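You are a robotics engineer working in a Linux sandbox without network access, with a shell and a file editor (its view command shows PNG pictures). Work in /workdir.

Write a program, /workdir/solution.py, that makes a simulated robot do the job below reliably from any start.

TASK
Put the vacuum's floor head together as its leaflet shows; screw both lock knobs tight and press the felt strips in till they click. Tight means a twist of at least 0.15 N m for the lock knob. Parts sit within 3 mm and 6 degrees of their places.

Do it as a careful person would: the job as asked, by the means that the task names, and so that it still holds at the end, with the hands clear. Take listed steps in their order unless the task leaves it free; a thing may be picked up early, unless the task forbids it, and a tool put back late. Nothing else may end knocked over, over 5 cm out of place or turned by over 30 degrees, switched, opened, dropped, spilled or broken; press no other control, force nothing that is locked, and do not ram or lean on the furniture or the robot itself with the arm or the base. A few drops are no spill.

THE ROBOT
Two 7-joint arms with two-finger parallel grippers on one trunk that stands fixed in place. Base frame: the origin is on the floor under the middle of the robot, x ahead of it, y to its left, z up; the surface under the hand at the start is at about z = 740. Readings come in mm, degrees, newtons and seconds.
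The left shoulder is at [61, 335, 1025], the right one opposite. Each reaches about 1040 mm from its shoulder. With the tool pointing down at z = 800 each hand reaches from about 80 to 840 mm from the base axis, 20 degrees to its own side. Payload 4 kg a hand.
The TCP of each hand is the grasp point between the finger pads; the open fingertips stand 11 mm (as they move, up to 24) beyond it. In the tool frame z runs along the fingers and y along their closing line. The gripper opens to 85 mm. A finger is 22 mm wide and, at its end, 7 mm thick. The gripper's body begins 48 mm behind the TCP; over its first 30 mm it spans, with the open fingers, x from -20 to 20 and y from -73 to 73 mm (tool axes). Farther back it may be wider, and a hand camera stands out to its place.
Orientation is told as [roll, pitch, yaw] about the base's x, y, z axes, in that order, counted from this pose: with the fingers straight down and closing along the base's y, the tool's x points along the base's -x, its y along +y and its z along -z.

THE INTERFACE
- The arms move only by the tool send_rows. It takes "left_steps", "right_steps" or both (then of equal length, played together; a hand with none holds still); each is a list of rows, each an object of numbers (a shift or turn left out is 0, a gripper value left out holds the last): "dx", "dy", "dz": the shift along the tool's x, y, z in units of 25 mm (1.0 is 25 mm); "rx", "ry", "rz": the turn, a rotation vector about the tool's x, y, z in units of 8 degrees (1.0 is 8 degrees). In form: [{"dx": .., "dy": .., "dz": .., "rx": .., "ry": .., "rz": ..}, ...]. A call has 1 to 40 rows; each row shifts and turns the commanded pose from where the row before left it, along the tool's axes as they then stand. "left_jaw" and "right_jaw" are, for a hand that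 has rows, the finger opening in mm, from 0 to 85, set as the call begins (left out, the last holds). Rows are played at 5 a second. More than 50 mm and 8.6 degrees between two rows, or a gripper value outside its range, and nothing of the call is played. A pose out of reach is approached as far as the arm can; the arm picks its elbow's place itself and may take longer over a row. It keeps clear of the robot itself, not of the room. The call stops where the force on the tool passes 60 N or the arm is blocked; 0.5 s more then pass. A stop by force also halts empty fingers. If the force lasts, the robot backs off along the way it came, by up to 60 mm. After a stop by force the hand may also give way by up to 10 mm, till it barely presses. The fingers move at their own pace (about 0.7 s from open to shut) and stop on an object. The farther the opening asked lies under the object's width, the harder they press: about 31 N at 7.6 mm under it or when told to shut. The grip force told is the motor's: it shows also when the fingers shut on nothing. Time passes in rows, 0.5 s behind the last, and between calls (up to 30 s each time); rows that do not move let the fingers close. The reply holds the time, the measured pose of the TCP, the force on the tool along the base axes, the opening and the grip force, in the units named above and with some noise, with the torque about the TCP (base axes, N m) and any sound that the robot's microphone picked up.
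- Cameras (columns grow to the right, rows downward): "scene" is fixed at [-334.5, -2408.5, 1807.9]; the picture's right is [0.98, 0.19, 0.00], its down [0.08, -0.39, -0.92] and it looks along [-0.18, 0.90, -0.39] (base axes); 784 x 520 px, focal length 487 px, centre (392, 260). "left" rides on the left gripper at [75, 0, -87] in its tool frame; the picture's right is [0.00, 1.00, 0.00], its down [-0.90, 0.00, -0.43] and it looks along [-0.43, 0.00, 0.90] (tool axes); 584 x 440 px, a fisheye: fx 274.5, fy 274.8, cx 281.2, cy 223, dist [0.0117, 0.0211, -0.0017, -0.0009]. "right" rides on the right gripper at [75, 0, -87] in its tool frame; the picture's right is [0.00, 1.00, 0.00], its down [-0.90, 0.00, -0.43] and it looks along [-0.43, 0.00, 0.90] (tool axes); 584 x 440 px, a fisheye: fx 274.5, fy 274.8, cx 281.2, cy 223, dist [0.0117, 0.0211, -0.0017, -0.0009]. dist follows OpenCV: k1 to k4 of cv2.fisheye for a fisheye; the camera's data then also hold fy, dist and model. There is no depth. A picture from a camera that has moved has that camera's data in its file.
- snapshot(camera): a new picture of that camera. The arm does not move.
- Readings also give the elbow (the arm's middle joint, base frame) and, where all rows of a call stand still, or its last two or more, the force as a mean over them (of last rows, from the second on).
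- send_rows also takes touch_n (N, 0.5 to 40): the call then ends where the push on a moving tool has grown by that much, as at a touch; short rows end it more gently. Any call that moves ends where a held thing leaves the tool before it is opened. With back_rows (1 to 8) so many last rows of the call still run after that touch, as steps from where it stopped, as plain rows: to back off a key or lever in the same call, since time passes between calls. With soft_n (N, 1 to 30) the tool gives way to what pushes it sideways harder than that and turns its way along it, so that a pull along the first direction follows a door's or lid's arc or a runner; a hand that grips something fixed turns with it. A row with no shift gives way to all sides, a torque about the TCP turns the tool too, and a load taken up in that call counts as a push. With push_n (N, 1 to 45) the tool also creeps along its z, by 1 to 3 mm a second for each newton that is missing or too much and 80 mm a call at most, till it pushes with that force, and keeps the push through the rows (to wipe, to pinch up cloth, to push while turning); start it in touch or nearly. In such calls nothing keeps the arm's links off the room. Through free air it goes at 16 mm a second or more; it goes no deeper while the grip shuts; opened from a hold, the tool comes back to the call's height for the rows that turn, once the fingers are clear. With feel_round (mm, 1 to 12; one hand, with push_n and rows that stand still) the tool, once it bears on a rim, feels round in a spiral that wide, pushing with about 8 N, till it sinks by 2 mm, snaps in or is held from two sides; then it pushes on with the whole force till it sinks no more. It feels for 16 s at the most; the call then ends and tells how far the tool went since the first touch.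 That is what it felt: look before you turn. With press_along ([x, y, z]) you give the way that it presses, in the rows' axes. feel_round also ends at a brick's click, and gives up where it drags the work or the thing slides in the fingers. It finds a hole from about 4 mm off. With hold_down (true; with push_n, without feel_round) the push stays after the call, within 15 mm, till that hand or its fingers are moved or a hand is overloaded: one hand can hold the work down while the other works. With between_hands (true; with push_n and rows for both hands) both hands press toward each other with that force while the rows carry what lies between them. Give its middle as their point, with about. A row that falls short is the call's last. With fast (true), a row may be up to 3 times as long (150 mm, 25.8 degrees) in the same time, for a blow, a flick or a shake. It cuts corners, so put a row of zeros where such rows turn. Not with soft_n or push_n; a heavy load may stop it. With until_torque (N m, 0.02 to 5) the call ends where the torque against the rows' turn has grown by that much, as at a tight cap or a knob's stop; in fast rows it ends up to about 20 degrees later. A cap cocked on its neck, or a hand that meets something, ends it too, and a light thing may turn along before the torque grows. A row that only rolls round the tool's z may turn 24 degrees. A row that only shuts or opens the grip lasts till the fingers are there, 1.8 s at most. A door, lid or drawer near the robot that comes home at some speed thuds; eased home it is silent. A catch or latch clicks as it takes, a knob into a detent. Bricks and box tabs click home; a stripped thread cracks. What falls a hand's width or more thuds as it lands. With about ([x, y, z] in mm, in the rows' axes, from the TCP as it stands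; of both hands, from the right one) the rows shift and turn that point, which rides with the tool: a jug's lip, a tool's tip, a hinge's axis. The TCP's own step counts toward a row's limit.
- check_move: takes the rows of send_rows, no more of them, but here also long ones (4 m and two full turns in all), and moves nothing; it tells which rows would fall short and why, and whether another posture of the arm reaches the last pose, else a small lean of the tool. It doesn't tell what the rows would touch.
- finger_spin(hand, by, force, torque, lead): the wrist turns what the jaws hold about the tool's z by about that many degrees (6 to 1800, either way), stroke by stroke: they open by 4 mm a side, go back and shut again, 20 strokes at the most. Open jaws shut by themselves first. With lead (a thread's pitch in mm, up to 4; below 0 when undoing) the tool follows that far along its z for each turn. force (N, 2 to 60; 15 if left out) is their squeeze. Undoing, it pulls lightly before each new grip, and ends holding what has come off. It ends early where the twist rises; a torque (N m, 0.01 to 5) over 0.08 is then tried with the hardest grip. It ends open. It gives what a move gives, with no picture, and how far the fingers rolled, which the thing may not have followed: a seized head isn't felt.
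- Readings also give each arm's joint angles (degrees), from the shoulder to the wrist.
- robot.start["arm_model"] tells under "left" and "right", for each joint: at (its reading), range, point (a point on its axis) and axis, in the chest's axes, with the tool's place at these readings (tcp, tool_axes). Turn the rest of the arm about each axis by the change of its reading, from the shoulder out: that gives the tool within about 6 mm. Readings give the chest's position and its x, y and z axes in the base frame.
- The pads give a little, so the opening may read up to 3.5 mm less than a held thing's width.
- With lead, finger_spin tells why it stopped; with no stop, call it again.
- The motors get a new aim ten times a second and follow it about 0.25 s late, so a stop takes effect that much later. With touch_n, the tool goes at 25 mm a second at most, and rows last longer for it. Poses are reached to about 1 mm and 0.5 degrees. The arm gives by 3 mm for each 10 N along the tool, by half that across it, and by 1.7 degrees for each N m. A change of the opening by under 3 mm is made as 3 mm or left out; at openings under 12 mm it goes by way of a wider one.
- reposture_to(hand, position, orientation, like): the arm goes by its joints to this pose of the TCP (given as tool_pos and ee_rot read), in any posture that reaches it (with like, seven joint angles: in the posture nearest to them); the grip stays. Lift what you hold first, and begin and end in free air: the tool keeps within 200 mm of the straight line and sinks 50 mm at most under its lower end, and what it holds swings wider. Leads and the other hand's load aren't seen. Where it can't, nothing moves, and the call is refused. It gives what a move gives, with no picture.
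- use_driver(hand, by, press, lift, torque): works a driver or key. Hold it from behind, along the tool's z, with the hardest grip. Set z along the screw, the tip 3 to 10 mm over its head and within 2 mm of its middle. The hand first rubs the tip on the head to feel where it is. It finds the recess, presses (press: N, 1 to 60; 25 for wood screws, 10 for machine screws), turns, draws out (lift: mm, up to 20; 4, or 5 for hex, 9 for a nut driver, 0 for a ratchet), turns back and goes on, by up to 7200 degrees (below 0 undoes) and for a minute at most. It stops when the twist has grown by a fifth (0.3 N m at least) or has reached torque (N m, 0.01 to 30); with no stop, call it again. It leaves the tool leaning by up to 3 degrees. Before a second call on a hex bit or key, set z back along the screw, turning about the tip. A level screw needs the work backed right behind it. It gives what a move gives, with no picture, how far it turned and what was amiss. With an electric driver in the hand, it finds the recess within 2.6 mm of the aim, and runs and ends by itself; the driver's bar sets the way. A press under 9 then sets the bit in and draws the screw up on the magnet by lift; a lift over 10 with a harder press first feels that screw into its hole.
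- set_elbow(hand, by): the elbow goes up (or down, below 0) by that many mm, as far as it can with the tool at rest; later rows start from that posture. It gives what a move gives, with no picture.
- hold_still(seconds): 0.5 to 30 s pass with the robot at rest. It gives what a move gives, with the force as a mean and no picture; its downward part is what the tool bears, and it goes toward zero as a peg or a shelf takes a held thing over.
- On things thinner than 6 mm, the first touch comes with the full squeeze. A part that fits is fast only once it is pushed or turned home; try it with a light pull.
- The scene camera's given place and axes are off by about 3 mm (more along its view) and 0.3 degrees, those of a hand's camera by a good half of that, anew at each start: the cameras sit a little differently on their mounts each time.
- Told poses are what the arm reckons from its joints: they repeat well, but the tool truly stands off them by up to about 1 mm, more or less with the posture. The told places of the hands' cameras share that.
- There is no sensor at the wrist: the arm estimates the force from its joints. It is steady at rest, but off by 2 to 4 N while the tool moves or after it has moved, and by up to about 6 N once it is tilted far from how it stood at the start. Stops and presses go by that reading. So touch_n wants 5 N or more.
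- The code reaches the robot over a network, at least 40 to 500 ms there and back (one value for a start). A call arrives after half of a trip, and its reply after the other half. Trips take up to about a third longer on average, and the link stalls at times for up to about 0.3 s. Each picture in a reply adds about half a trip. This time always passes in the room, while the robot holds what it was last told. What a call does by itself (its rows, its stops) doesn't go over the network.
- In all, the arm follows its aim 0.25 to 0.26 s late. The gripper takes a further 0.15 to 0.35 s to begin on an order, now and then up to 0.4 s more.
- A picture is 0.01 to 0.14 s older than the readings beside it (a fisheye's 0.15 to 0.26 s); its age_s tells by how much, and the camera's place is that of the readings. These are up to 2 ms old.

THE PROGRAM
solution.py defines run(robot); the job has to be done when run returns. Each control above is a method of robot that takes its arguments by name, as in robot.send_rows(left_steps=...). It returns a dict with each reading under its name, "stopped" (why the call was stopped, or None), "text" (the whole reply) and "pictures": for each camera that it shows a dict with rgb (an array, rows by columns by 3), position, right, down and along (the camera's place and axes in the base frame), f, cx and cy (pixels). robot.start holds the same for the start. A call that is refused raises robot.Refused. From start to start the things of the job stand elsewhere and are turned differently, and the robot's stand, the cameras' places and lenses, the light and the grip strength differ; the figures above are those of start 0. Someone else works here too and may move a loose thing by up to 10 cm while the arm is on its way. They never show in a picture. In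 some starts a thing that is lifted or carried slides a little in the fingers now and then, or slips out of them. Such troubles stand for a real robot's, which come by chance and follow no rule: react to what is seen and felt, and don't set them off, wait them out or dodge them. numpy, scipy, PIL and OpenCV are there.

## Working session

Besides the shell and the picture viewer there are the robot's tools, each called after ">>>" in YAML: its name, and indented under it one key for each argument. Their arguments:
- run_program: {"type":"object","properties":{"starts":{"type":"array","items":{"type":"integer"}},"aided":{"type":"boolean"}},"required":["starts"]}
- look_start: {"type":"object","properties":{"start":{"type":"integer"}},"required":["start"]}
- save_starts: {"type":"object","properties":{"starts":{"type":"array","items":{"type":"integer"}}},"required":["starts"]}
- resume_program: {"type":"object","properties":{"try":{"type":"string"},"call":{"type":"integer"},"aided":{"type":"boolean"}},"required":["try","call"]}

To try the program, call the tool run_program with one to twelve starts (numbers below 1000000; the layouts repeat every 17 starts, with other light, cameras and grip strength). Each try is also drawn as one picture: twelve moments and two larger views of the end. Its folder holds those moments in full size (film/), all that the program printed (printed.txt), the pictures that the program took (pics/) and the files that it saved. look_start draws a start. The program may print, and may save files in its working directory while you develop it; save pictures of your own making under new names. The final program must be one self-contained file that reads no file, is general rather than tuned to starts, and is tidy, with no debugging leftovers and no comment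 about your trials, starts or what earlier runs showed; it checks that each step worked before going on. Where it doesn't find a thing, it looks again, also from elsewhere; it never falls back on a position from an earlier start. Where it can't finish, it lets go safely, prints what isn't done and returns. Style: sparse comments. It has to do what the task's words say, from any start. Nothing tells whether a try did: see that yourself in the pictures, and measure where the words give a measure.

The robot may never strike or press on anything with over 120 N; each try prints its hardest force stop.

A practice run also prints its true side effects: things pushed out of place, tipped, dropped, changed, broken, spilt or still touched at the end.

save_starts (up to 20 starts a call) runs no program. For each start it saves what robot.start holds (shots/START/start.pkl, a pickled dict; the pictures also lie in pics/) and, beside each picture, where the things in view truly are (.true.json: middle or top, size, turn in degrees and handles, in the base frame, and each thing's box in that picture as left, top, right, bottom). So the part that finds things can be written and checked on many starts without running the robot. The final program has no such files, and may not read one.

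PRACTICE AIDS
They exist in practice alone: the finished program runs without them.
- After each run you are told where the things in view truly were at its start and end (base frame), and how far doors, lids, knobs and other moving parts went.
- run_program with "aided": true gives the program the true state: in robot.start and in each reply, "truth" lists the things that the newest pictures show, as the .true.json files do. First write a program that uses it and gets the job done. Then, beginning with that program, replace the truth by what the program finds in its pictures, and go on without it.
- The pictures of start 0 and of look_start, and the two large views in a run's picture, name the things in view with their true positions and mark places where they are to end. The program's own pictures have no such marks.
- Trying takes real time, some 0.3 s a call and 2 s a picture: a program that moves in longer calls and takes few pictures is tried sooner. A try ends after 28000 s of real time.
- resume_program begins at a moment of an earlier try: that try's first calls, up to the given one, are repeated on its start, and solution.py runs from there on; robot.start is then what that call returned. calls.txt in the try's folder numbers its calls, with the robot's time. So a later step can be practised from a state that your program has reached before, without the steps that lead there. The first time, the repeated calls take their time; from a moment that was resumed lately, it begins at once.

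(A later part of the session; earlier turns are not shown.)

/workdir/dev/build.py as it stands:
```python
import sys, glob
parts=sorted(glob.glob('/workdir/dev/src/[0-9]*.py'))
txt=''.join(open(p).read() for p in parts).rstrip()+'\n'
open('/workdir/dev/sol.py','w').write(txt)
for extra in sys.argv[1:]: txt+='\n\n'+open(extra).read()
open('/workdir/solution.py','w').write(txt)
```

```bash
cd /workdir/dev; cat src/70_job.py
```

```text
# The job

Step = namedtuple('Step', 'name shape seats entry rest', defaults=[0])
STEPS = [
    Step('suction throat', THROAT, [shift(33, 0, 4)], 7),
    Step('brush motor', MOTOR, [shift(25, -62, 16.5)], 7),
    Step('idler gear', IDLER, [shift(6.5, -94, 26.5)], 7),
    Step('bearing block', BLOCK, [shift(-18, y, 4) for y in (-110, 110)], 13),
    Step('brush roll', BRUSH, [shift(-18, 0, 26.5)], 17),
    Step('rear wheel', WHEEL, [shift(90, y, 34.8) for y in (-38, 38)], 30),
    Step('front roller', ROLLER, [shift(-50, y, 36.6) for y in (-70, 70)], 7),
    Step('sole plate', PLATE, [shift(0, 0, 40)], 15),
    Step('lock knob', KNOB, [shift(48, y, 43) for y in (-100, 100)], 12, 6.7),
    Step('felt strip', FELT, [shift(17, y, 43) for y in (-58, 58)], 5, 1.6),
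]
CRADLES = {IDLER: [shift(-117, -330, 18)], BRUSH: [shift(118, -278, 22)], PLATE: [shift(25, 278, 12)],
           WHEEL: [shift(-37, y, 25) for y in (-195, -260)], ROLLER: [shift(-117, y, 18) for y in (-195, -260)]}
CLEAR_HEIGHT = 72
SKEWS = (0, 10, -10, 20, -20)


class Part:
    def __init__(self, step):
        self.step, self.shape, self.name = step, step.shape, step.name
        self.pose = self.held = self.width = self.seat = self.last_seen = None
        self.fast, self.turned, self.failed = not step.rest, 0, []


def convincing(found):
    return found.edges > 0.6 and found.colour > 0.4


def lies_level(shape, pose):
    return angle(upright(shape, pose)[:3, 2], Z) < 4


def laid(shape, pose, place):
    """The shape lying at the place, on the side that is lowest in this pose."""
    up = max(np.vstack([np.eye(3), 1e-4 - np.eye(3)]), key=lambda way: pose[2, :3] @ way)
    lying = swing(up, Z) @ shift(*-shape.middle)
    return place @ shift(z=-apply(lying, shape.skin)[:, 2].min()) @ lying


class Job:
    def __init__(self, robot):
        self.robot = robot
        self.arms = [Arm(robot, 'left'), Arm(robot, 'right')]
        self.parts = [Part(step) for step in STEPS for _ in step.seats]
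        self.shell = self.board = self.working = None

    # What is where

    def body(self, part):
        return Body(part.shape, part.pose if part.seat is None else self.shell @ part.seat)

    def things(self, *but):
        bodies = [self.body(part) for part in self.parts if part.pose is not None and part not in but]
        return [Body(SHELL, self.shell)] + [Body(BRISTLES if shape is BRUSH else shape, pose) for shape, pose in bodies]

    def obstacles(self, *but):
        return self.things(*but) + [Body(shape, self.board) for shape in (BOARD, TABLE, LEAFLET)]

    def closed(self):
        return any(part.shape is PLATE and part.seat is not None for part in self.parts)

    def grid(self):
        """Points just over the board and the table round it."""
        grid = apply(self.board, np.dstack([*np.mgrid[-200:260:4, -500:500:4], np.zeros((115, 250))]))
        grid[..., 2] = self.floor(grid) + 6
        return grid

    def floor(self, points):
        """The height of what a thing would rest on there."""
        height = self.board[2, 3] + TABLE.hi[2]
        slabs = [(self.board, solid.lo, solid.hi) for solid in BOARD.solids[:2]] + [(self.shell, (-64, -125), (64, 125, 4))]
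        if self.closed():
            slabs.append((self.shell, (-64, -125), (64, 125, 43)))
        for pose, lo, hi in slabs:
            local = apply(inv(pose), points)[..., :2]
            height = np.where(((local > lo[:2]) & (local < hi[:2])).all(-1), pose[2, 3] + hi[2], height)
        return height

    # Looking

    def use(self, arm):
        """Gives the work to this arm and takes the other one out of its way."""
        if self.working is not arm:
            for other in self.arms:
                if other is not arm:
                    self.park(other)
            self.working = arm
        return arm

    def park(self, arm):
        arm.travel(tool_pose((380, arm.out * 430, 1020), 90 * arm.out), 915)

    def height(self, arm):
        return self.shell[2, 3] + CLEAR_HEIGHT + 30

    def view_of(self, arm, target, roll, distance, slant=20, lean=(0, 0)):
        goal = self.use(arm).viewpoint(target, roll, distance, slant, lean)
        goal = shift(z=max(0, self.height(arm) - 15 - goal[2, 3])) @ goal
        arm.travel(goal, self.height(arm), jaw=85)
        return arm.look()

    def nearest_arm(self, place):
        return min(self.arms, key=lambda arm: abs(norm((place - arm.shoulder)[:2]) - 480) - 60 * (arm is self.working))

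    def find_shell(self):
        views = [arm.first_view for arm in self.arms]
        for arm, x in itertools.product(self.arms, (400, 600, 0)):
            grid = np.dstack([*np.mgrid[250:900:8, -450:450:8], np.full((82, 113), 780)])
            for place in spots(SHELL, views, [], grid, 2):
                evidence = Evidence(SHELL, place, views, [], reach=80)
                poses = np.array([shift(*place[:2], 751) @ turn(Z, yaw) for yaw in range(0, 360, 10)])
                pose = evidence.sift(poses[evidence.match(poses)[0].argmax()], (25, 25, 1, 0.1, 0.1, 8), rounds=10)
                both = [finding(evidence, evidence.sift(pose @ turn(Z, flip), (12, 12, 1, 0.1, 0.1, 4)),
                                (4, 4, 2, 0.1, 0.1, 2)) for flip in (0, 180)]
                found = max(both, key=lambda found: found.score)
                if found.colour > 0.6:
                    self.shell = self.board = level(found.pose)
                    return
            if x:
                arm.travel(arm.viewpoint(np.array([x, arm.out * 120, 750]), -arm.out * 90, 380, 10), 1000)
                views.append(arm.look())
        raise Trouble('the shell was not found')

    def feel_height(self, arm):
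        """The shell's height, from a touch on its floor."""
        spot = tool_pose(apply(self.shell, (-25, 0, 3.2 + tip_depth(0))), 180)
        arm.travel(shift(z=10) @ spot, self.height(arm), jaw=0)
        arm.move(shift(z=-8) @ spot, 1, touch_n=6)
        return self.shell[2, 3] + (arm.pose - spot)[2, 3]

    def calibrate(self, arm):
        """Measures how the hand's camera sits, and makes both arms agree on where the shell is."""
        sweep = ((140, (0, 0)), (90, (18, 0)), (30, (0, -20)), (-30, (0, 18)), (-90, (18, 0)), (-140, (-15, -15)))
        views = [self.view_of(arm, apply(self.shell, (10, 0, 27)), arm.out * roll, 215, 15, lean) for roll, lean in sweep]
        shell, arm.mount, support = max((calibrate(views, self.shell @ shift(*nudge)) for nudge in (
            (0, 0, 0), (2, 2, 0), (-2, -2, 0))), key=lambda result: result[2])
        if support < 0.4:
            raise Trouble(f'the {arm.side} camera could not be calibrated')
        if arm is self.arms[0]:
            self.shell = level(shell)
        rise = self.feel_height(arm) - shell[2, 3]
        note('floor touch', rise, untwist(arm.mount), support)
        if abs(rise) < 3:
            shell, arm.mount, support = calibrate(views, shift(z=rise) @ shell, 0.1)
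        if arm is self.arms[0]:
            self.shell = self.board = level(shell)
        arm.offset = (self.shell - shell)[:3, 3]
        arm.aim, arm.pose = shift(*arm.offset) @ arm.aim, shift(*arm.offset) @ arm.pose
        for view in views:
            view.told = shift(*arm.offset) @ view.told
            view.set_mount(arm.mount)
        note('calibrated', arm.side, untwist(arm.mount), arm.offset, support, self.shell)
        return views

    def sweep(self, arm, extra_roll=0):
        stops = ((-90, 60, -135), (-90, 300, -135), (110, 300, -135), (110, 300, 0), (-90, 300, 0), (-90, 60, 0))
        return [self.view_of(arm, apply(self.board, (x, arm.out * y, 0)), arm.out * (roll + extra_roll), 280, 8) for x, y, roll in stops]

    def by_leaflet(self, place):
        x, y, _ = apply(inv(self.board), place)
        return x > LEAFLET.lo[0] and abs(y) < LEAFLET.hi[1]

    def credible(self, part, found):
        """Is it a real part? Near the leaflet, which shows pictures of parts, it has to lie on the table."""
        skin = apply(found.pose, part.shape.skin)
        if self.by_leaflet(skin.mean(0)) and (found.edges < 0.62 or (skin[:, 2] - self.floor(skin)).min() > 3):
            return False
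        return (found.edges > 0.48 and found.colour > 0 and found.edges + 0.5 * found.colour > 0.72
                and not self.taken(part, found.pose))

    def likely_places(self, part, views, count):
        places = spots(part.shape, views, self.things(), self.grid(), 20)
        places = [place for place in places if not self.taken(part, shift(*place - part.shape.middle))]
        return sorted(places, key=self.by_leaflet)[:count]

    def find(self, parts, views):
        """Looks in the pictures for these like parts: in their cradles, then where their colour shows."""
        shape, missing = parts[0].shape, list(parts)

        def candidates():
            for pose in (self.board @ cradle for cradle in CRADLES.get(shape, [])):
                yield refine(self.evidence(parts[0], pose, best_views(pose[:3, 3], views, 3)), pose)
            for place in self.likely_places(missing[0], views, len(missing) + 3):
                near = best_views(place, views, 3)
                if near and not self.taken(missing[0], shift(*place - shape.middle)):
                    yield search(shape, place, near, self.things(), self.board, self.floor)

        doubtful = []
        for found in candidates():
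            note('candidate', parts[0], found.pose, found[1:])
            if convincing(found) and self.credible(missing[0], found):
                missing.pop(0).pose = found.pose
                if not missing:
                    return
            else:
                doubtful.append(found)
        for found in sorted(doubtful, key=lambda found: -found.edges):
            if missing and self.credible(missing[0], found):
                missing.pop(0).pose = found.pose

    def taken(self, part, pose):
        """Does another part lie where this one would be?"""
        middle = apply(pose, [part.shape.middle])
        return any(shape.distance(apply(inv(other), middle))[0] < 3 or (
            shape is part.shape and apart(shape, other, pose)[0] < 10) for shape, other in self.things(part)[1:])

    def evidence(self, part, pose, views):
        return Evidence(part.shape, apply(pose, part.shape.middle), views, self.things(part), self.board)

    def survey(self):
        self.find_shell()
        views = []
        for arm in self.arms:
            views += self.calibrate(arm) + self.sweep(arm)
        for step in sorted(STEPS, key=lambda step: (step.shape not in CRADLES, step.shape in (MOTOR, BLOCK))):
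            self.find([part for part in self.parts if part.step is step], views)

    def close_views(self, arm, place, rolls, distance=170):
        rolls = sorted(rolls, key=lambda roll: abs(roll - arm.wrist(arm.pose)[2]))
        return [self.view_of(arm, place, roll, distance, 22) for roll in rolls]

    def inspect(self, arm, part, place):
        """Looks at a place from close by and sets the part's pose, or None if it is not there."""
        views, found = self.close_views(arm, place, (-60, 60)), None
        if part.pose is not None:
            found = refine(self.evidence(part, part.pose, views), part.pose)
            note('refined', part, found.pose, found[1:])
        if found is None or not convincing(found) or not lies_level(part.shape, found.pose):
            views += self.close_views(arm, place, (150,))
            found = search(part.shape, place, views, self.things(part), self.board, self.floor)
            note('searched', part, found.pose, found[1:])
        part.pose = found.pose if self.credible(part, found) else None
        if part.pose is not None:
            part.last_seen = apply(part.pose, part.shape.middle)

    def hunt(self, part):
        """Looks for a part whose place is not known: round where it was last, then everywhere, twice."""
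        for attempt in range(part.last_seen is None, 3):
            if attempt == 0:
                views = self.close_views(self.nearest_arm(part.last_seen), part.last_seen, (-120, 0, 120), 270)
            else:
                views = [view for arm in self.arms for view in self.sweep(arm, 130 * (attempt - 1))]
            for place in self.likely_places(part, views, 3):
                self.inspect(self.nearest_arm(place), part, place)
                if part.pose is not None:
                    return
        raise Failure(f'the {part.name} was not found')

    def shell_body(self):
        return Body(CLOSED_SHELL if self.closed() else SHELL, self.shell)

    def seated(self):
        """The parts that lie in the shell in plain view."""
        return [part for part in self.parts if part.seat is not None and (part.step.rest or not self.closed())]

    def follow_shell(self, view, *others):
        """The shell lies loose on its mat, so it is measured anew in each near picture."""
        others = [*others, *map(self.body, self.seated())]
        about = frame(origin=view.at_height(view.centre, self.shell[2, 3] + 30))
        pose, support = fit(self.shell_body(), [view], others, (3, 3, 0.4, 0.12, 0.12, 1.5),
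                            (5, 4, 3, 2, 1.4, 1, 0.8, 0.8), about)
        note('shell', untwist(inv(self.shell) @ pose), support, pose)
        if support < 0.35:
            raise Trouble('the shell is no longer where it was')
        self.shell = about @ swing(pose[:3, 2], Z) @ inv(about) @ pose

    def review(self):
        """Looks over the work afresh: where the shell lies, and whether its parts are still in."""
        shape, middle = self.shell_body().shape, apply(self.shell, (10, 0, 27))
        views = [self.view_of(self.working, middle, roll, 230, 12) for roll in (-70, 70)]
        evidence = Evidence(shape, middle, views, [], reach=110)
        poses = np.array([shift(x, y) @ self.shell @ turn(Z, yaw) for x, y, yaw in itertools.product(
            range(-100, 101, 25), range(-100, 101, 25), range(-40, 41, 20))])
        moved = evidence.sift(poses[evidence.match(poses)[0].argmax()], (15, 15, 0.1, 0.1, 0.1, 10), rounds=10)
        others = [self.body(part) for part in self.seated()]
        pose, support = max((fit(Body(shape, pose), views, others, (4, 4, 0.4, 0.1, 0.1, 2), (5, 4, 3, 2, 1.4, 1, 0.8))
                             for pose in (self.shell, moved)), key=lambda result: result[1])
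        note('review', untwist(inv(self.shell) @ moved), untwist(inv(self.shell) @ pose), support, pose)
        if support < 0.35:
            raise Failure('the shell was lost from sight')
        self.shell = level(pose)
        for part in self.seated():
            evidence = self.evidence(part, self.shell @ part.seat, views)
            pose, support = fit(self.body(part), views, evidence.others, (1, 1, 0.4, 1, 1, 1), (2, 1.4, 1, 0.8))
            _, (colour,), (area,) = evidence.match(pose[None])
            note('  still in', part, support, colour, area)

    # Taking and putting

    def grasp(self, part, plan):
        arm, hold = self.use(plan.arm), plan.hold
< truncated lines 296-298 >
...vel(arm.eased(plan.pick @ shift(z=-standoff)), self.height(arm), jaw=85)
        view = arm.look()
        evidence = self.evidence(part, part.pose, [view])
        pose, edges = fit(self.body(part), [view], evidence.others, (2, 2, 0.4, 0.5, 0.5, 2))
        colour = evidence.match(pose[None])[1][0]
        note('before grip', part, pose, colour, edges, apart(part.shape, pose, part.pose))
        if evidence.views and (edges < 0.3 or colour < 0 or apart(part.shape, pose, part.pose)[0] > 4):
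            raise Trouble(f'the {part.name} is no longer where it was')
        pick = pose @ inv(part.pose) @ plan.pick
        part.pose = pose
        arm.jaws(plan.opening)
        stopped = arm.move(pick @ shift(z=-14), 5, touch_n=10) or arm.close_in(
            [pick @ shift(z=-d) for d in (9, 5, 2, 0)], touch_n=8)
        if hold.feel and not stopped:
            stopped = arm.move(arm.aim @ shift(z=hold.feel), 0.5, touch_n=5)
        miss = untwist(inv(arm.pose) @ pick)
        note('at grip', miss, stopped)
        if norm(miss[:3]) > 2.8:
            raise Trouble(f'something is in the way at the {part.name}')
        arm.jaws(max(0, hold.width - 8))
        miss = untwist(inv(arm.pose) @ pick)
        note('gripped', arm.gap, arm.squeeze, arm.force, miss)
        if not arm.holds(hold.width, askew=True):
            raise Trouble(f'the {part.name} was not gripped well')
        part.held, part.pose = twist(miss * (1, 0, 1, 0, 1, 0)) @ inv(hold.tool), None
        part.width, arm.clicked = hold.width, False

    def lift(self, arm, part):
        self.measure_held(part, arm.look(), (2, 1, 0.3, 0.5, 0.7, 0.7))
        part.fast, part.turned = not part.step.rest, 0
        stopped = arm.move(shift(z=14) @ arm.aim, 4, touch_n=15)
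        if stopped:
            raise Trouble(f'the {part.name} did not come up: {stopped}')
        self.check_grip(arm, part)

    @staticmethod
    def check_grip(arm, part):
        if not arm.holds(part.width):
            raise Trouble(f'the {part.name} slipped in the hand')

    def carry(self, arm, part, goal):
        hang = max((tool[2, 3] - apply(tool @ part.held, part.shape.surface)[:, 2].min()) for tool in (arm.aim, goal))
        arm.travel(goal, max(self.height(arm), self.shell[2, 3] + CLEAR_HEIGHT + hang), step=25)
        self.check_grip(arm, part)

    @staticmethod
    def measure_held(part, view, slack):
        about = frame(view.tool[:3, :3], apply(view.tool @ part.held, part.shape.middle))
        pose, support = fit(Body(part.shape, view.tool @ part.held), [view], (), slack, about=about)
        note('in hand', part, pose, untwist(inv(about) @ pose @ inv(view.tool @ part.held) @ about), support)
        part.held = inv(view.tool) @ pose

    def insert(self, arm, part, seat):
        """Lets the held part down into its seat, trying a little to each side where it meets the rim."""
        entry, rest = part.step.entry, part.step.rest
        hover = max(entry + 14, 48 - apply(seat, part.shape.surface)[:, 2].min())

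        def goal(rise):
            return shift(z=rise) @ self.shell @ seat @ inv(part.held)

        def height():
            return (arm.pose - goal(0))[2, 3]

        self.carry(arm, part, goal(hover))
        for aside in ((0, 0), (-1.2, 0), (1.2, 0), (0, 1.2), (0, -1.2), (-2.4, 0), (2.4, 0)):
            view = arm.look()
            self.measure_held(part, view, (1, 1, 1, 0.5, 1.5, 0.7))
            if part.shape is not PLATE:
                self.follow_shell(view, Body(part.shape, view.tool @ part.held))
            near = [goal(rise) @ shift(*aside) for rise in np.linspace(hover - 3, entry + 2, 4)]
            inside = [goal(rise) @ shift(*aside) for rise in [*np.arange(entry - 6, rest + 8, -7), rest - 5]]
            stopped = arm.close_in(near, touch_n=8)
            note('at entry', untwist(inv(arm.pose) @ near[-1]), stopped)
            stopped = stopped or arm.close_in(inside, 1, touch_n=7)
            note('down', aside, height(), arm.force, untwist(inv(arm.pose) @ goal(0)), stopped)
            if rest + 1.5 < height() < entry + 2:
                stopped = arm.move(shift(z=rest - 6 - height()) @ arm.aim, 1, touch_n=9)
                note('down again', height(), arm.force, untwist(inv(arm.pose) @ goal(0)), stopped)
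            self.check_grip(arm, part)
            if height() < rest + 1.5:
                return
            arm.move(shift(z=max(hover - height(), 3)) @ arm.aim, 4)
        raise Trouble(f'the {part.name} does not go into its seat')

    def let_go(self, arm, part):
        """Opens a little and draws the hand back."""
        if part.held is not None:
            part.last_seen = apply(arm.pose @ part.held, part.shape.middle)
            part.pose, part.held = upright(part.shape, arm.pose @ part.held), None
        arm.jaws(arm.gap + 4)
        arm.play([arm.aim @ shift(z=-d) for d in (2, 4, 6, 10, 16, 23, 30)])

    def confirm(self, arm, part, seat):
        """Checks in a picture that the part lies in its seat."""
        arm.travel(arm.eased(shift(z=max(0, self.shell[2, 3] + 85 - arm.aim[2, 3])) @ arm.aim), 0, jaw=85)
        view = arm.look()
        part.seat = seat
        try:
            self.follow_shell(view)
            pose, support = fit(self.body(part), [view], self.things(part), (3, 3, 0.4, 1, 1, 3))
            off = apart(part.shape, pose, self.shell @ seat)
            note('seated', part, pose, untwist(inv(self.shell @ seat) @ pose), support)
            if support < 0.25 or off[0] > 2 or off[1] > 4:
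                raise Trouble(f'the {part.name} does not sit in its place')
        except Trouble:
            part.seat = None
            raise

    def resting_places(self, part, seat, near):
        """Upright poses on free parts of the board, and what each costs on the way on to the seat."""
        if part.shape in CRADLES:
            cradles = [self.board @ cradle for cradle in CRADLES[part.shape]]
            return variants(part.shape, min(cradles, key=lambda pose: (self.taken(part, pose), norm(pose[:3, 3] - near))))
        places = apply(self.board, [(x, y, -2) for x in range(-125, 150, 20) for y in range(-370, 380, 20)])
        clutter = np.vstack([apply(pose, shape.surface) for shape, pose in self.obstacles(part)])
        clutter = clutter[clutter[:, 2] > self.board[2, 3] - 1]
        room = cKDTree(clutter[:, :2]).query(places[:, :2])[0] - part.shape.radius
        tools = np.array([tool_pose(p + 30 * Z, 0) for p in [*places, (self.shell @ seat)[:3, 3]]])
        stretches = [arm.wrist(tools)[0] for arm in self.arms]
        reach = np.min([np.maximum(stretch[:-1], stretch[-1]) for stretch in stretches], axis=0)
        costs = 15 / room.clip(1, 40) + 20 * (reach - 0.92).clip(0) + norm(places - near, axis=1) / 600
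        chosen = []
        for k in np.argsort(costs):
            if len(chosen) < 5 and room[k] > 8 and all(norm(places[k] - places[j]) > 70 for j in chosen):
                chosen.append(k)
        poses = [shift(*places[k]) @ turn(Z, yaw) for k in chosen for yaw in range(0, 360, 20)]
        costs = np.repeat(costs[chosen], 18)
        if part.shape is FELT:
            # A strip may be let go leaning and just over the board: it falls flat.
            poses = [pose @ shift(z=5) @ turn(Y, lean) for lean in (0, 20, -20) for pose in poses]
            costs = np.r_[costs, costs + 1.2, costs + 1.2]
        return np.array(poses), costs

    def set_down(self, arm, part, target):
        goal = target @ inv(part.held)
        self.carry(arm, part, shift(z=16) @ goal)
        stopped = arm.close_in([shift(z=rise) @ goal for rise in (12, 8, 5)], 3, touch_n=8) or arm.move(
            shift(z=-12) @ goal @ twist(arm.lag), 1, touch_n=6)
        if stopped:
            arm.move(shift(z=1.5) @ arm.aim)
        note('set down', (arm.pose - goal)[2, 3], stopped)
        self.let_go(arm, part)

    def plan(self, part, seat):
        """A plan that takes the part to its seat; failing that, one that stands it up or turns it to a better side."""
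        arms = {arm: 0.3 * (arm is not self.working) for arm in self.arms}
        body, others = self.body(part), self.obstacles(part)
        if lies_level(*body):
            plan = best_plan(arms, body, *variants(part.shape, self.shell @ seat), others, part.failed,
                             4 if part.step.rest else 25)
            if plan:
                return plan, True
        places, costs = self.resting_places(part, seat, part.pose[:3, 3])
        plan = best_plan(arms, body, places, costs, others, part.failed, 52, SKEWS)
        if plan is None and part.shape not in CRADLES:
            lying = [laid(part.shape, part.pose, place) for place in places[np.argsort(costs, kind='stable')[:36:3]]]
            good = [pose for pose in lying if best_plan(arms, Body(part.shape, pose), places, costs, others, [], 48)]
            if good:
                plan = best_plan(arms, body, np.array(good), np.zeros(len(good)), others, part.failed, 52, SKEWS)
        return plan, False

    def rests_at(self, part, seat):
        """Does the part lie in the seat, or on it and still to be fastened?"""
        place = self.shell @ seat
        off = untwist(inv(place) @ nearest_twin(part.shape, part.pose, place))
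        return norm(off[:2]) < 2 and -2 < off[2] < 2 + part.step.rest * (not part.fast) and norm(off[3:]) < 4

    def put_in(self, part, seat):
        """One go at a part; it ends with the part in its seat, or upright on the board for the next go."""
        if part.pose is None:
            self.hunt(part)
        plan, _ = self.plan(part, seat)
        part.last_seen = apply(part.pose, part.shape.middle)
        self.inspect(plan.arm if plan else self.nearest_arm(part.last_seen), part, part.last_seen)
        if part.pose is None:
            raise Trouble(f'the {part.name} is no longer where it was')
        there = self.rests_at(part, seat)
        if there and part.fast:
            part.seat = seat
            return
        plan, direct = self.plan(part, seat)
        if plan is None:
            raise Trouble(f'no grip reaches the {part.name}')
        arm, target = self.use(plan.arm), inv(self.shell) @ plan.target
        note('plan', part, direct, arm.side, plan.hold.width, plan.opening, tilt(plan.pick), tilt(plan.target @ plan.hold.tool), untwist(plan.hold.tool @ DOWN), plan.target[:3, 3])
        part.failed.append(plan)
        if part.shape is PLATE:
            arm.travel(shift(z=65) @ plan.target @ plan.hold.tool, self.height(arm), jaw=85)
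            self.follow_shell(arm.look())
        self.grasp(part, plan)
        if not there:
            self.lift(arm, part)
            if not direct:
                self.set_down(arm, part, plan.target)
                part.failed.pop()
                return
            self.insert(arm, part, target)
        if part.shape is KNOB:
            self.screw(arm, part)
        self.let_go(arm, part)
        if part.shape is FELT:
            self.press(arm, part, seat)
        self.confirm(arm, part, seat)

    @staticmethod
    def screw(arm, part):
        """Turns the knob down its stud until it is tight; one that jams early is undone and started again."""
        for _ in range(6):
            rolled, stopped = arm.spin(1800, 0.22)
            part.turned += rolled
            note('spin', rolled, stopped, arm.pose[:3, 3])
            if 'torque' in stopped and part.turned > 1500:
                note('spin', *arm.spin(20, 0.32))
                part.fast = True
                return
            if 'torque' in stopped:
                arm.spin(-part.turned - 180, 0.32)
                part.turned = 0
            elif stopped or part.turned > 3500:
                break
        raise Trouble(f'the {part.name} did not get tight')

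    def press(self, arm, part, seat):
        """Presses on the felt with the shut fingers, harder and harder, until it clicks."""
        top = frame(arm.aim[:3, :3], apply(self.shell @ seat, (0, 0, FELT.hi[2]))) @ shift(z=-tip_depth(0))

        def touch():
            arm.close_in([shift(z=rise) @ top for rise in (12, 8, 5)])
            arm.move(shift(z=-4) @ top @ twist(arm.lag), 1, touch_n=6)
            return (arm.pose - top)[2, 3]

        arm.jaws(0)
        before = touch()
        for force in (12, 20, 28, 36, 45):
            if not arm.clicked:
                arm.send([STILL] * 4, push_n=force)
        arm.aim = arm.pose
        note('pressed', before, (arm.pose - top)[2, 3], arm.force, arm.clicked)
        part.fast = arm.clicked or before - touch() > 0.9
        arm.move(shift(z=25) @ top, 6)
        if not part.fast:
            raise Trouble(f'the {part.name} did not click')

    def recover(self, part, seat):
        """After trouble: sets down what the hand still holds, and takes the hand up."""
        arm = self.working
        if part.held is not None and arm.holds(part.width, askew=True):
            targets, costs = self.resting_places(part, seat, arm.pose[:3, 3])
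            tools, others = targets @ inv(part.held), self.obstacles(part)
            costs = costs + 3 * arm.strain(tools) ** 2 + tilt(tools) / 25
            best = min(np.argsort(costs)[:12], key=lambda k: costs[k] + crowding(clearance(tools[k], part.width + 4, others)))
            try:
                return self.set_down(arm, part, targets[best])
            except Trouble:
                if arm.holds(part.width, askew=True):
                    arm.move(shift(z=self.board[2, 3] - arm.aim[2, 3]) @ arm.aim, 3, touch_n=6)
        dropped = part.held is not None and arm.gap < part.width - 3.5
        self.let_go(arm, part)
        if dropped:
            part.pose, part.last_seen[2] = None, self.floor(part.last_seen) + 6

    def install(self, step, seat):
        for _ in range(8):
            loose = [part for part in self.parts if part.step is step and part.seat is None]
            part = min(loose, key=lambda part: np.inf if part.pose is None else part.pose[1, 3])
            try:
                checkpoint(self, step, seat)
                self.put_in(part, seat)
            except Trouble as trouble:
                print(f'Trying again: {trouble}')
                note('TROUBLE', trouble)
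                self.recover(part, seat)
                self.review()
            if part.seat is not None:
                return
        raise Failure(f'the {step.name} could not be put in')


def run(robot):
    job = Job(robot)
    try:
        job.survey()
        for step in STEPS:
            if step.shape is PLATE:
                job.review()
            for seat in step.seats:
                job.install(step, seat)
    except (Trouble, Failure) as reason:
        print(f'Stopped: {reason}. Not done:', ', '.join(part.name for part in job.parts if part.seat is None))
    else:
        job.review()
    for arm in job.arms:
        try:
            job.park(arm)
        except Trouble as trouble:
            print(f'Not parked: {trouble}')
```

```bash
cd /workdir/dev; sed -n 290,302p src/70_job.py; cat rs.py; cat lg.sh; cat mkresume.py; ls; nproc; free -m
```

```text
            note('  still in', part, support, colour, area)

    # Taking and putting

    def grasp(self, part, plan):
        arm, hold = self.use(plan.arm), plan.hold
        tips = apply(plan.pick, (0, 0, tip_depth(plan.opening)))[2]
        standoff = max(25, (self.shell[2, 3] + 58 - tips) / -plan.pick[2, 2])
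        arm.travel(arm.eased(plan.pick @ shift(z=-standoff)), self.height(arm), jaw=85)
        view = arm.look()
        evidence = self.evidence(part, part.pose, [view])
        pose, edges = fit(self.body(part), [view], evidence.others, (2, 2, 0.4, 0.5, 0.5, 2))
        colour = evidence.match(pose[None])[1][0]
"""views from a logged run"""
from ds import *
import os
from PIL import Image
sol.note=lambda *a: None
class Run:
    def __init__(s, run):
        s.dir=f'/workdir/runs/{run}'; s.shots={x['call']:x for x in pickle.load(open(s.dir+'/shots.pkl','rb'))}
        s.files=sorted((f for f in os.listdir(s.dir+'/pics') if f.endswith('.png') and not f.startswith('000_')),key=lambda f:int(f.split('_')[0]))
        s.calls=[l.split() for l in open(s.dir+'/calls.txt') if l[0].isdigit()]
    def file(s, call):
        return s.files[len(s.files)-len(s.shots)+sorted(s.shots).index(call)]
    def view(s, call):
        x=s.shots[call]; pic=dict(x['pic']); pic['rgb']=np.array(Image.open(f"{s.dir}/pics/{s.file(call)}").convert('RGB'))
        v=View(pic,x['told'],x['tool'],x['gap'],x['mount'],x['wood']); v.shot=x; return v
    def views(s,a,b): return [s.view(c) for c in s.shots if a<=c<=b]
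    def job(s, call):
        x=s.shots[call]; n=int(s.dir.split('start')[1])%17
        class R: start=pickle.load(open(f'/workdir/shots/{n}/start.pkl','rb'))
        job=Job(R); job.shell,job.board=x['shell'],x['board']
        for p,(name,pose,held,seat) in zip(job.parts,x['parts']): p.pose,p.held,p.seat=pose,held,seat
        job.working=[a for a in job.arms if a.side==x['side']][0]
        return job
#!/bin/bash
# lg.sh run from to [width]
grep -v "candidate\|still in\|true in hand" /workdir/runs/$1/log.txt | awk -v a=$2 -v b=$3 '{n=substr($1,2)+0} n>=a && n<=b' | sed 's/ dyaw/ dy/; s/true\[/T[/; s/stopped in row \([0-9]*\).*/STOP\1/; s/  */ /g; s/\[ /[/g; s/ \]/]/g; s/ tilt 0\/0//; s/^\(#[0-9]*\) t[0-9]*/\1/' | cut -c1-${4:-150}
import sys, base64
# usage: mkresume.py state.pkl body.py  -> builds solution.py that restores the job and calls _go(job, state)
state=base64.b64encode(open(sys.argv[1],'rb').read()).decode()
open('/tmp/e_resume.py','w').write('''
import base64 as _b64
_STATE = _pk.loads(_b64.b64decode(%r))
def _restore(robot):
    job = Job.__new__(Job); _S.job = job; job.robot = robot; job.arms = []
    for d in _STATE['arms']:
        a = Arm.__new__(Arm); a.__dict__.update(d); a.robot = robot; job.arms.append(a)
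    job.parts = [Part(step) for step in STEPS for _ in step.seats]
    for p, d in zip(job.parts, _STATE['parts']): p.__dict__.update(d)
    job.shell, job.board = _STATE['shell'], _STATE['board']
    job.working = next(a for a in job.arms if a.side == _STATE['working'])
    job.__dict__.update(_STATE.get('more', {}))
    r = robot.hold_still(seconds=0.5)
    for a in job.arms: a.read(r)
    return job
def _main(robot): _go(_restore(robot))
def _go(job):
    for k, step in enumerate(STEPS):
        for j, seat in enumerate(step.seats):
            if (k, j) >= (_STATE['step'], _STATE['seat']): job.install(step, seat)
    for arm in job.arms: job.park(arm)
'''%state+(open(sys.argv[2]).read() if len(sys.argv)>2 else ''))
import subprocess; subprocess.run(['python3','/workdir/dev/build.py','/workdir/dev/e_log.py','/tmp/e_resume.py'])
both.sh
build.py
cam.py
crop.py
ds.py
e1.py
e2.py
e3.py
e4.py
e5.py
e6.py
e7.py
e_log.py
eng0.py
fit_parts.py
fit_plate.py
fit_shell.py
lg.sh
lib0.py
log.txt
mkresume.py
mont.py
mounts.pkl
ortho.py
rs.py
samples.pkl
shellfit.pkl
sol.py
src
t1.py
t_bias.py
t_cal.py
t_cal2.py
t_close.py
t_down.py
t_edge.py
t_felt.py
t_gmm.py
t_knob.py
t_lab.py
t_lab2.py
t_mot.py
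t_odds.py
t_plan.py
t_sc.py
t_shell.py
t_spots.py
t_state.py
t_survey.py
2
               total        used        free      shared  buff/cache   available
Mem:            3984         364        3515          13         330        3620
Swap:              0           0           0
```

```bash
cd /workdir; ls runs; ls runs/014* -d; ls runs/014_start56 | head -40; cat dev/ds.py; cat dev/t_state.py; cat dev/t_survey.py; cat dev/both.sh
```

```text
002_start0
003_start0
004_start0
005_start7
006_start7
007_start1
008_start1
009_start19
009_start20
009_start23
009_start25
009_start27
009_start30
009_start31
009_start33
010_start7
011_start7
012_start7
013_start34
013_start35
013_start40
013_start48
014_start52
014_start53
014_start54
014_start56
014_start57
014_start59
014_start60
014_start61
014_start64
014_start65
014_start66
014_start67
015_start53
016_start53
017_start53
runs/014_start52
runs/014_start53
runs/014_start54
runs/014_start56
runs/014_start57
runs/014_start59
runs/014_start60
runs/014_start61
runs/014_start64
runs/014_start65
runs/014_start66
runs/014_start67
calls.txt
film
film.png
log.txt
pics
printed.txt
shots.pkl
solution.py
state_079.pkl
state_111.pkl
state_179.pkl
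state_212.pkl
state_244.pkl
state_277.pkl
state_314.pkl
state_350.pkl
state_385.pkl
state_409.pkl
state_442.pkl
state_481.pkl
state_517.pkl
state_553.pkl
state_589.pkl
state_619.pkl
state_660.pkl
state_684.pkl
state_701.pkl
trace.txt
import pickle, glob, sys, time
import numpy as np, cv2
np.set_printoptions(precision=2, suppress=True, linewidth=200)
import sol
from sol import *
RUNS = ['008_start1'] + ['009_start%d' % s for s in (19, 20, 23, 25, 27, 30, 31, 33)]
def load(run, mounts=None):
    shots = pickle.load(open(f'/workdir/runs/{run}/shots.pkl', 'rb'))
    views = []
    for s in shots:
        v = View(s['pic'], camera_pose(s['pic']), s['tool'], s['gap'], (mounts or {}).get(s['side'], np.eye(4)), s['wood'])
        v.tag, v.side, v.truth = s['tag'], s['side'], s['truth']
        views.append(v)
    return views
def shell_truth(views):
    for v in views:
        for t in v.truth:
            if 'shell' in t['name']: return shift(t['centre'][0] - 41, t['centre'][1], 751)
def draw(view, bodies, scale=2, crop=None, others=(), colour=(0, 255, 0)):
    im = cv2.resize(view.rgb, None, fx=scale, fy=scale, interpolation=cv2.INTER_CUBIC)
    pts = []
    for b in bodies:
        uv = view.edges(b, [o for o in list(bodies) + list(others) if o is not b])[1]
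        pts.append(uv)
        for u in uv: cv2.circle(im, tuple(np.round(((u + .5) * scale - .5) * 16).astype(int)), 12, colour, -1, cv2.LINE_AA, 4)
    if crop is not None:
        c = view.project(apply(bodies[0].pose, bodies[0].shape.middle)) * scale
        im = cv2.getRectSubPix(im, (crop * scale, crop * scale), (float(c[0]), float(c[1])))
    return im
def tile(ims, cols, path):
    h, w = max(i.shape[0] for i in ims), max(i.shape[1] for i in ims)
    out = np.zeros((h * -(-len(ims) // cols), w * cols, 3), np.uint8)
    for k, i in enumerate(ims): out[k // cols * h:k // cols * h + i.shape[0], k % cols * w:k % cols * w + i.shape[1]] = i
    cv2.imwrite(path, out[..., ::-1])
MOUNTS = pickle.load(open('/workdir/dev/mounts.pkl', 'rb'))
def ortho(view, x0, x1, y0, y1, z, px=2, T=np.eye(4)):
    xs, ys = np.arange(x1, x0, -1 / px), np.arange(y1, y0, -1 / px)
    P = apply(T, np.dstack([*np.meshgrid(xs, ys, indexing='ij'), np.full((len(xs), len(ys)), z)]))
    uv = view.project(P)
    return lookup(view.rgb, uv), lookup(view.open, uv)
SHAPES = {'bearing block': BLOCK, 'front roller': ROLLER, 'rear wheel': WHEEL, 'brush motor': MOTOR, 'idler gear': IDLER, 'brush roll': BRUSH,
          'suction throat': THROAT, 'sole plate': PLATE, 'lock knob': KNOB, 'felt strip': FELT, 'floor head shell': SHELL}
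def truth_body(t):
    s = SHAPES[t['name']]
    P = shift(*t['centre']) @ turn(Z, t['yaw'] + 90)
    if s is SHELL: return Body(s, P @ shift(-41, 0, -27))
    if s is PLATE: return Body(s, P @ shift(-27, 0, -6))
    if s in (ROLLER, WHEEL, IDLER, BRUSH): return Body(s, P)
    P = P @ shift(*-s.middle)
    if not t['tilt']: P[2, 3] = t['foot_top_z'][0]
    return Body(s, P)
from ds import *
sol.note=lambda *a: None
def restore(path):
    st=pickle.load(open(path,'rb')); n=int(path.split('start')[1].split('/')[0])%17
    class R: start=pickle.load(open(f'/workdir/shots/{n}/start.pkl','rb'))
    job=Job(R); job.shell,job.board=st['shell'],st['board']
    for p,d in zip(job.parts,st['parts']): vars(p).update(d)
    job.working=[a for a in job.arms if a.side==st['working']][0]
    return job,STEPS[st['step']],STEPS[st['step']].seats[st['seat']]
if __name__=='__main__':
    job,step,seat=restore(sys.argv[1])
    for p in job.parts:
        if p.step is step and p.seat is None and p.pose is not None:
            t0=time.time(); plan,direct=job.plan(p,seat)
            print(p.name,p.pose[:3,3],direct,plan and (plan.arm.side,plan.hold.width,plan.hold.cost,plan.opening,tilt(plan.pick),tilt(plan.target@plan.hold.tool),angle(plan.target[:3,2],Z),plan.target[:3,3]),time.time()-t0)
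from ds import *
def note(tag,part,pose,*a): LOG.append('%s %s %s %.0f %s'%(tag,part.name,apply(inv(T)@pose,part.shape.middle),angle(pose[:3,2],Z),np.array(a[0])))
sol.note=note
class R: pass
for run in sys.argv[1:]:
    LOG=[]
    vs=load(run,MOUNTS[run]); T=shell_truth(vs); n=int(run.split('start')[1])%17
    R.start=pickle.load(open(f'/workdir/shots/{n}/start.pkl','rb'))
    job=Job(R); t0=time.time()
    try: job.find_shell(); print(run,'shell',untwist(inv(T)@job.shell),'%.1fs'%(time.time()-t0))
    except AttributeError: print(run,'shell needs a look')
    job.shell=job.board=T@shift(z=.8)
    vs=[v for v in vs if v.tag in('cal','survey')]
    t0=time.time()
    for step in sorted(STEPS, key=lambda step: (step.shape not in CRADLES, step.shape in (MOTOR, BLOCK))):
        job.find([part for part in job.parts if part.step is step], vs)
    print('  %.1fs'%(time.time()-t0),len(LOG),'candidates')
    truth={(t['name'],tuple(t['centre'])):t for v in vs for t in v.truth}.values()
    for t in truth:
        if t['name'] not in SHAPES or 'shell' in t['name']: continue
        tb=truth_body(t); ps=[p for p in job.parts if p.shape is tb.shape and p.pose is not None]
        d=min([(*apart(tb.shape,p.pose,tb.pose),angle(p.pose[:3,2],Z)) for p in ps],default=(999,0,0))
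        loose=tb.shape not in CRADLES
        if d[0]>3 or (abs(d[2]-t['tilt'])>7 if loose and t['tilt'] else d[1]>5):
            print('  BAD',t['name'],apply(inv(T),t['centre']),t['tilt'],np.round(d,1)); print('\n'.join('      '+l for l in LOG if t['name'] in l))
    open(f'/tmp/log_{run}','w').write('\n'.join(LOG))
export OMP_NUM_THREADS=1 OPENBLAS_NUM_THREADS=1
(python3 $1 008_start1 009_start19 009_start20 009_start23 009_start25 > /tmp/o1 & python3 $1 009_start27 009_start30 009_start31 009_start33 >/tmp/o2; wait); cat /tmp/o1 /tmp/o2
```

```bash
cd /workdir; cat dev/e7.py | head -80; head -c 5000 runs/017_start53/printed.txt; ls runs/017_start53; head -c 3000 runs/017_start53/log.txt
```

```text
import time
def rows_of(arm, poses):
    chain=[arm.aim]+poses
    return [dict(zip(('dx','dy','dz','rx','ry','rz'),map(float,untwist(inv(a)@b)/(25,25,25,8,8,8)))) for a,b in zip(chain,chain[1:])]
def run(robot):
    L,R=Arm(robot,'left'),Arm(robot,'right')
    f=open('out.txt','w')
    def P(*a): print(*a,file=f,flush=True)
    for a in (L,R):
        a.travel(tool_pose((380,a.out*430,1020),90*a.out),915); P(a.side,a.reply[a.side+'_joint angles'])
    rng=np.random.default_rng(1)
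    for a in (R,L):
        for k in range(26):
            g=tool_pose((rng.uniform(200,420),-a.out*rng.uniform(-250,200),rng.uniform(830,880)),rng.uniform(-180,180),np.r_[rng.uniform(-40,40,2),0])
            p=a.route(a.aim,g,35); c=p[len(p)%3::3]+[g]
            r=robot.check_move(**{a.side+'_steps':rows_of(a,c)})
            st=a.play(p+[g]); miss=untwist(inv(g)@a.pose)
            P(a.side[0],g[:3,3].round(),'strain %.1f'%a.strain(g),'miss %.0f %.0f'%(norm(miss[:3]),norm(miss[3:])),len(c),np.round(a.reply[a.side+'_joint angles']).astype(int),(st or '')[:60],r['text'].split('short: ')[-1][:170])
            if norm(miss[:3])>4 or norm(miss[3:])>2.5 or a.reply[a.side+'_joint angles'][5]<0:
                a.play(a.route(a.aim,tool_pose((380,a.out*430,1020),90*a.out),35))
                try: a.read(robot.reposture_to(hand=a.side,position=[380,a.out*430,1020],orientation=[0,0,90*a.out],like=[-25,6,-8,105,0,69,107])); a.aim=a.pose
                except robot.Refused as e: P('refused',e)
        a.play(a.route(a.aim,tool_pose((380,a.out*430,1020),90*a.out),35))
Traceback (most recent call last):
  File "solution.py", line 1742, in run
    st=a.play(p+[g]); miss=untwist(inv(g)@a.pose)
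  File "solution.py", line 919, in play
    reply = self.send([dict(zip(('dx', 'dy', 'dz', 'rx', 'ry', 'rz'), map(float, s))) for s in steps],
  File "solution.py", line 912, in send
    return self.read(self.robot.send_rows(**{self.side + '_steps': rows}, **options))
                     ~~~~~~~~~~~~~~~~~~~~^^^^^^^^^^^^^^^^^^^^^^^^^^^^^^^^^^^^^^^^^^^
Refused: row 1 steps farther than a row can; nothing moved
calls.txt
film
film.png
out.txt
pics
printed.txt
solution.pyhead: cannot open 'runs/017_start53/log.txt' for reading: No such file or directory
```

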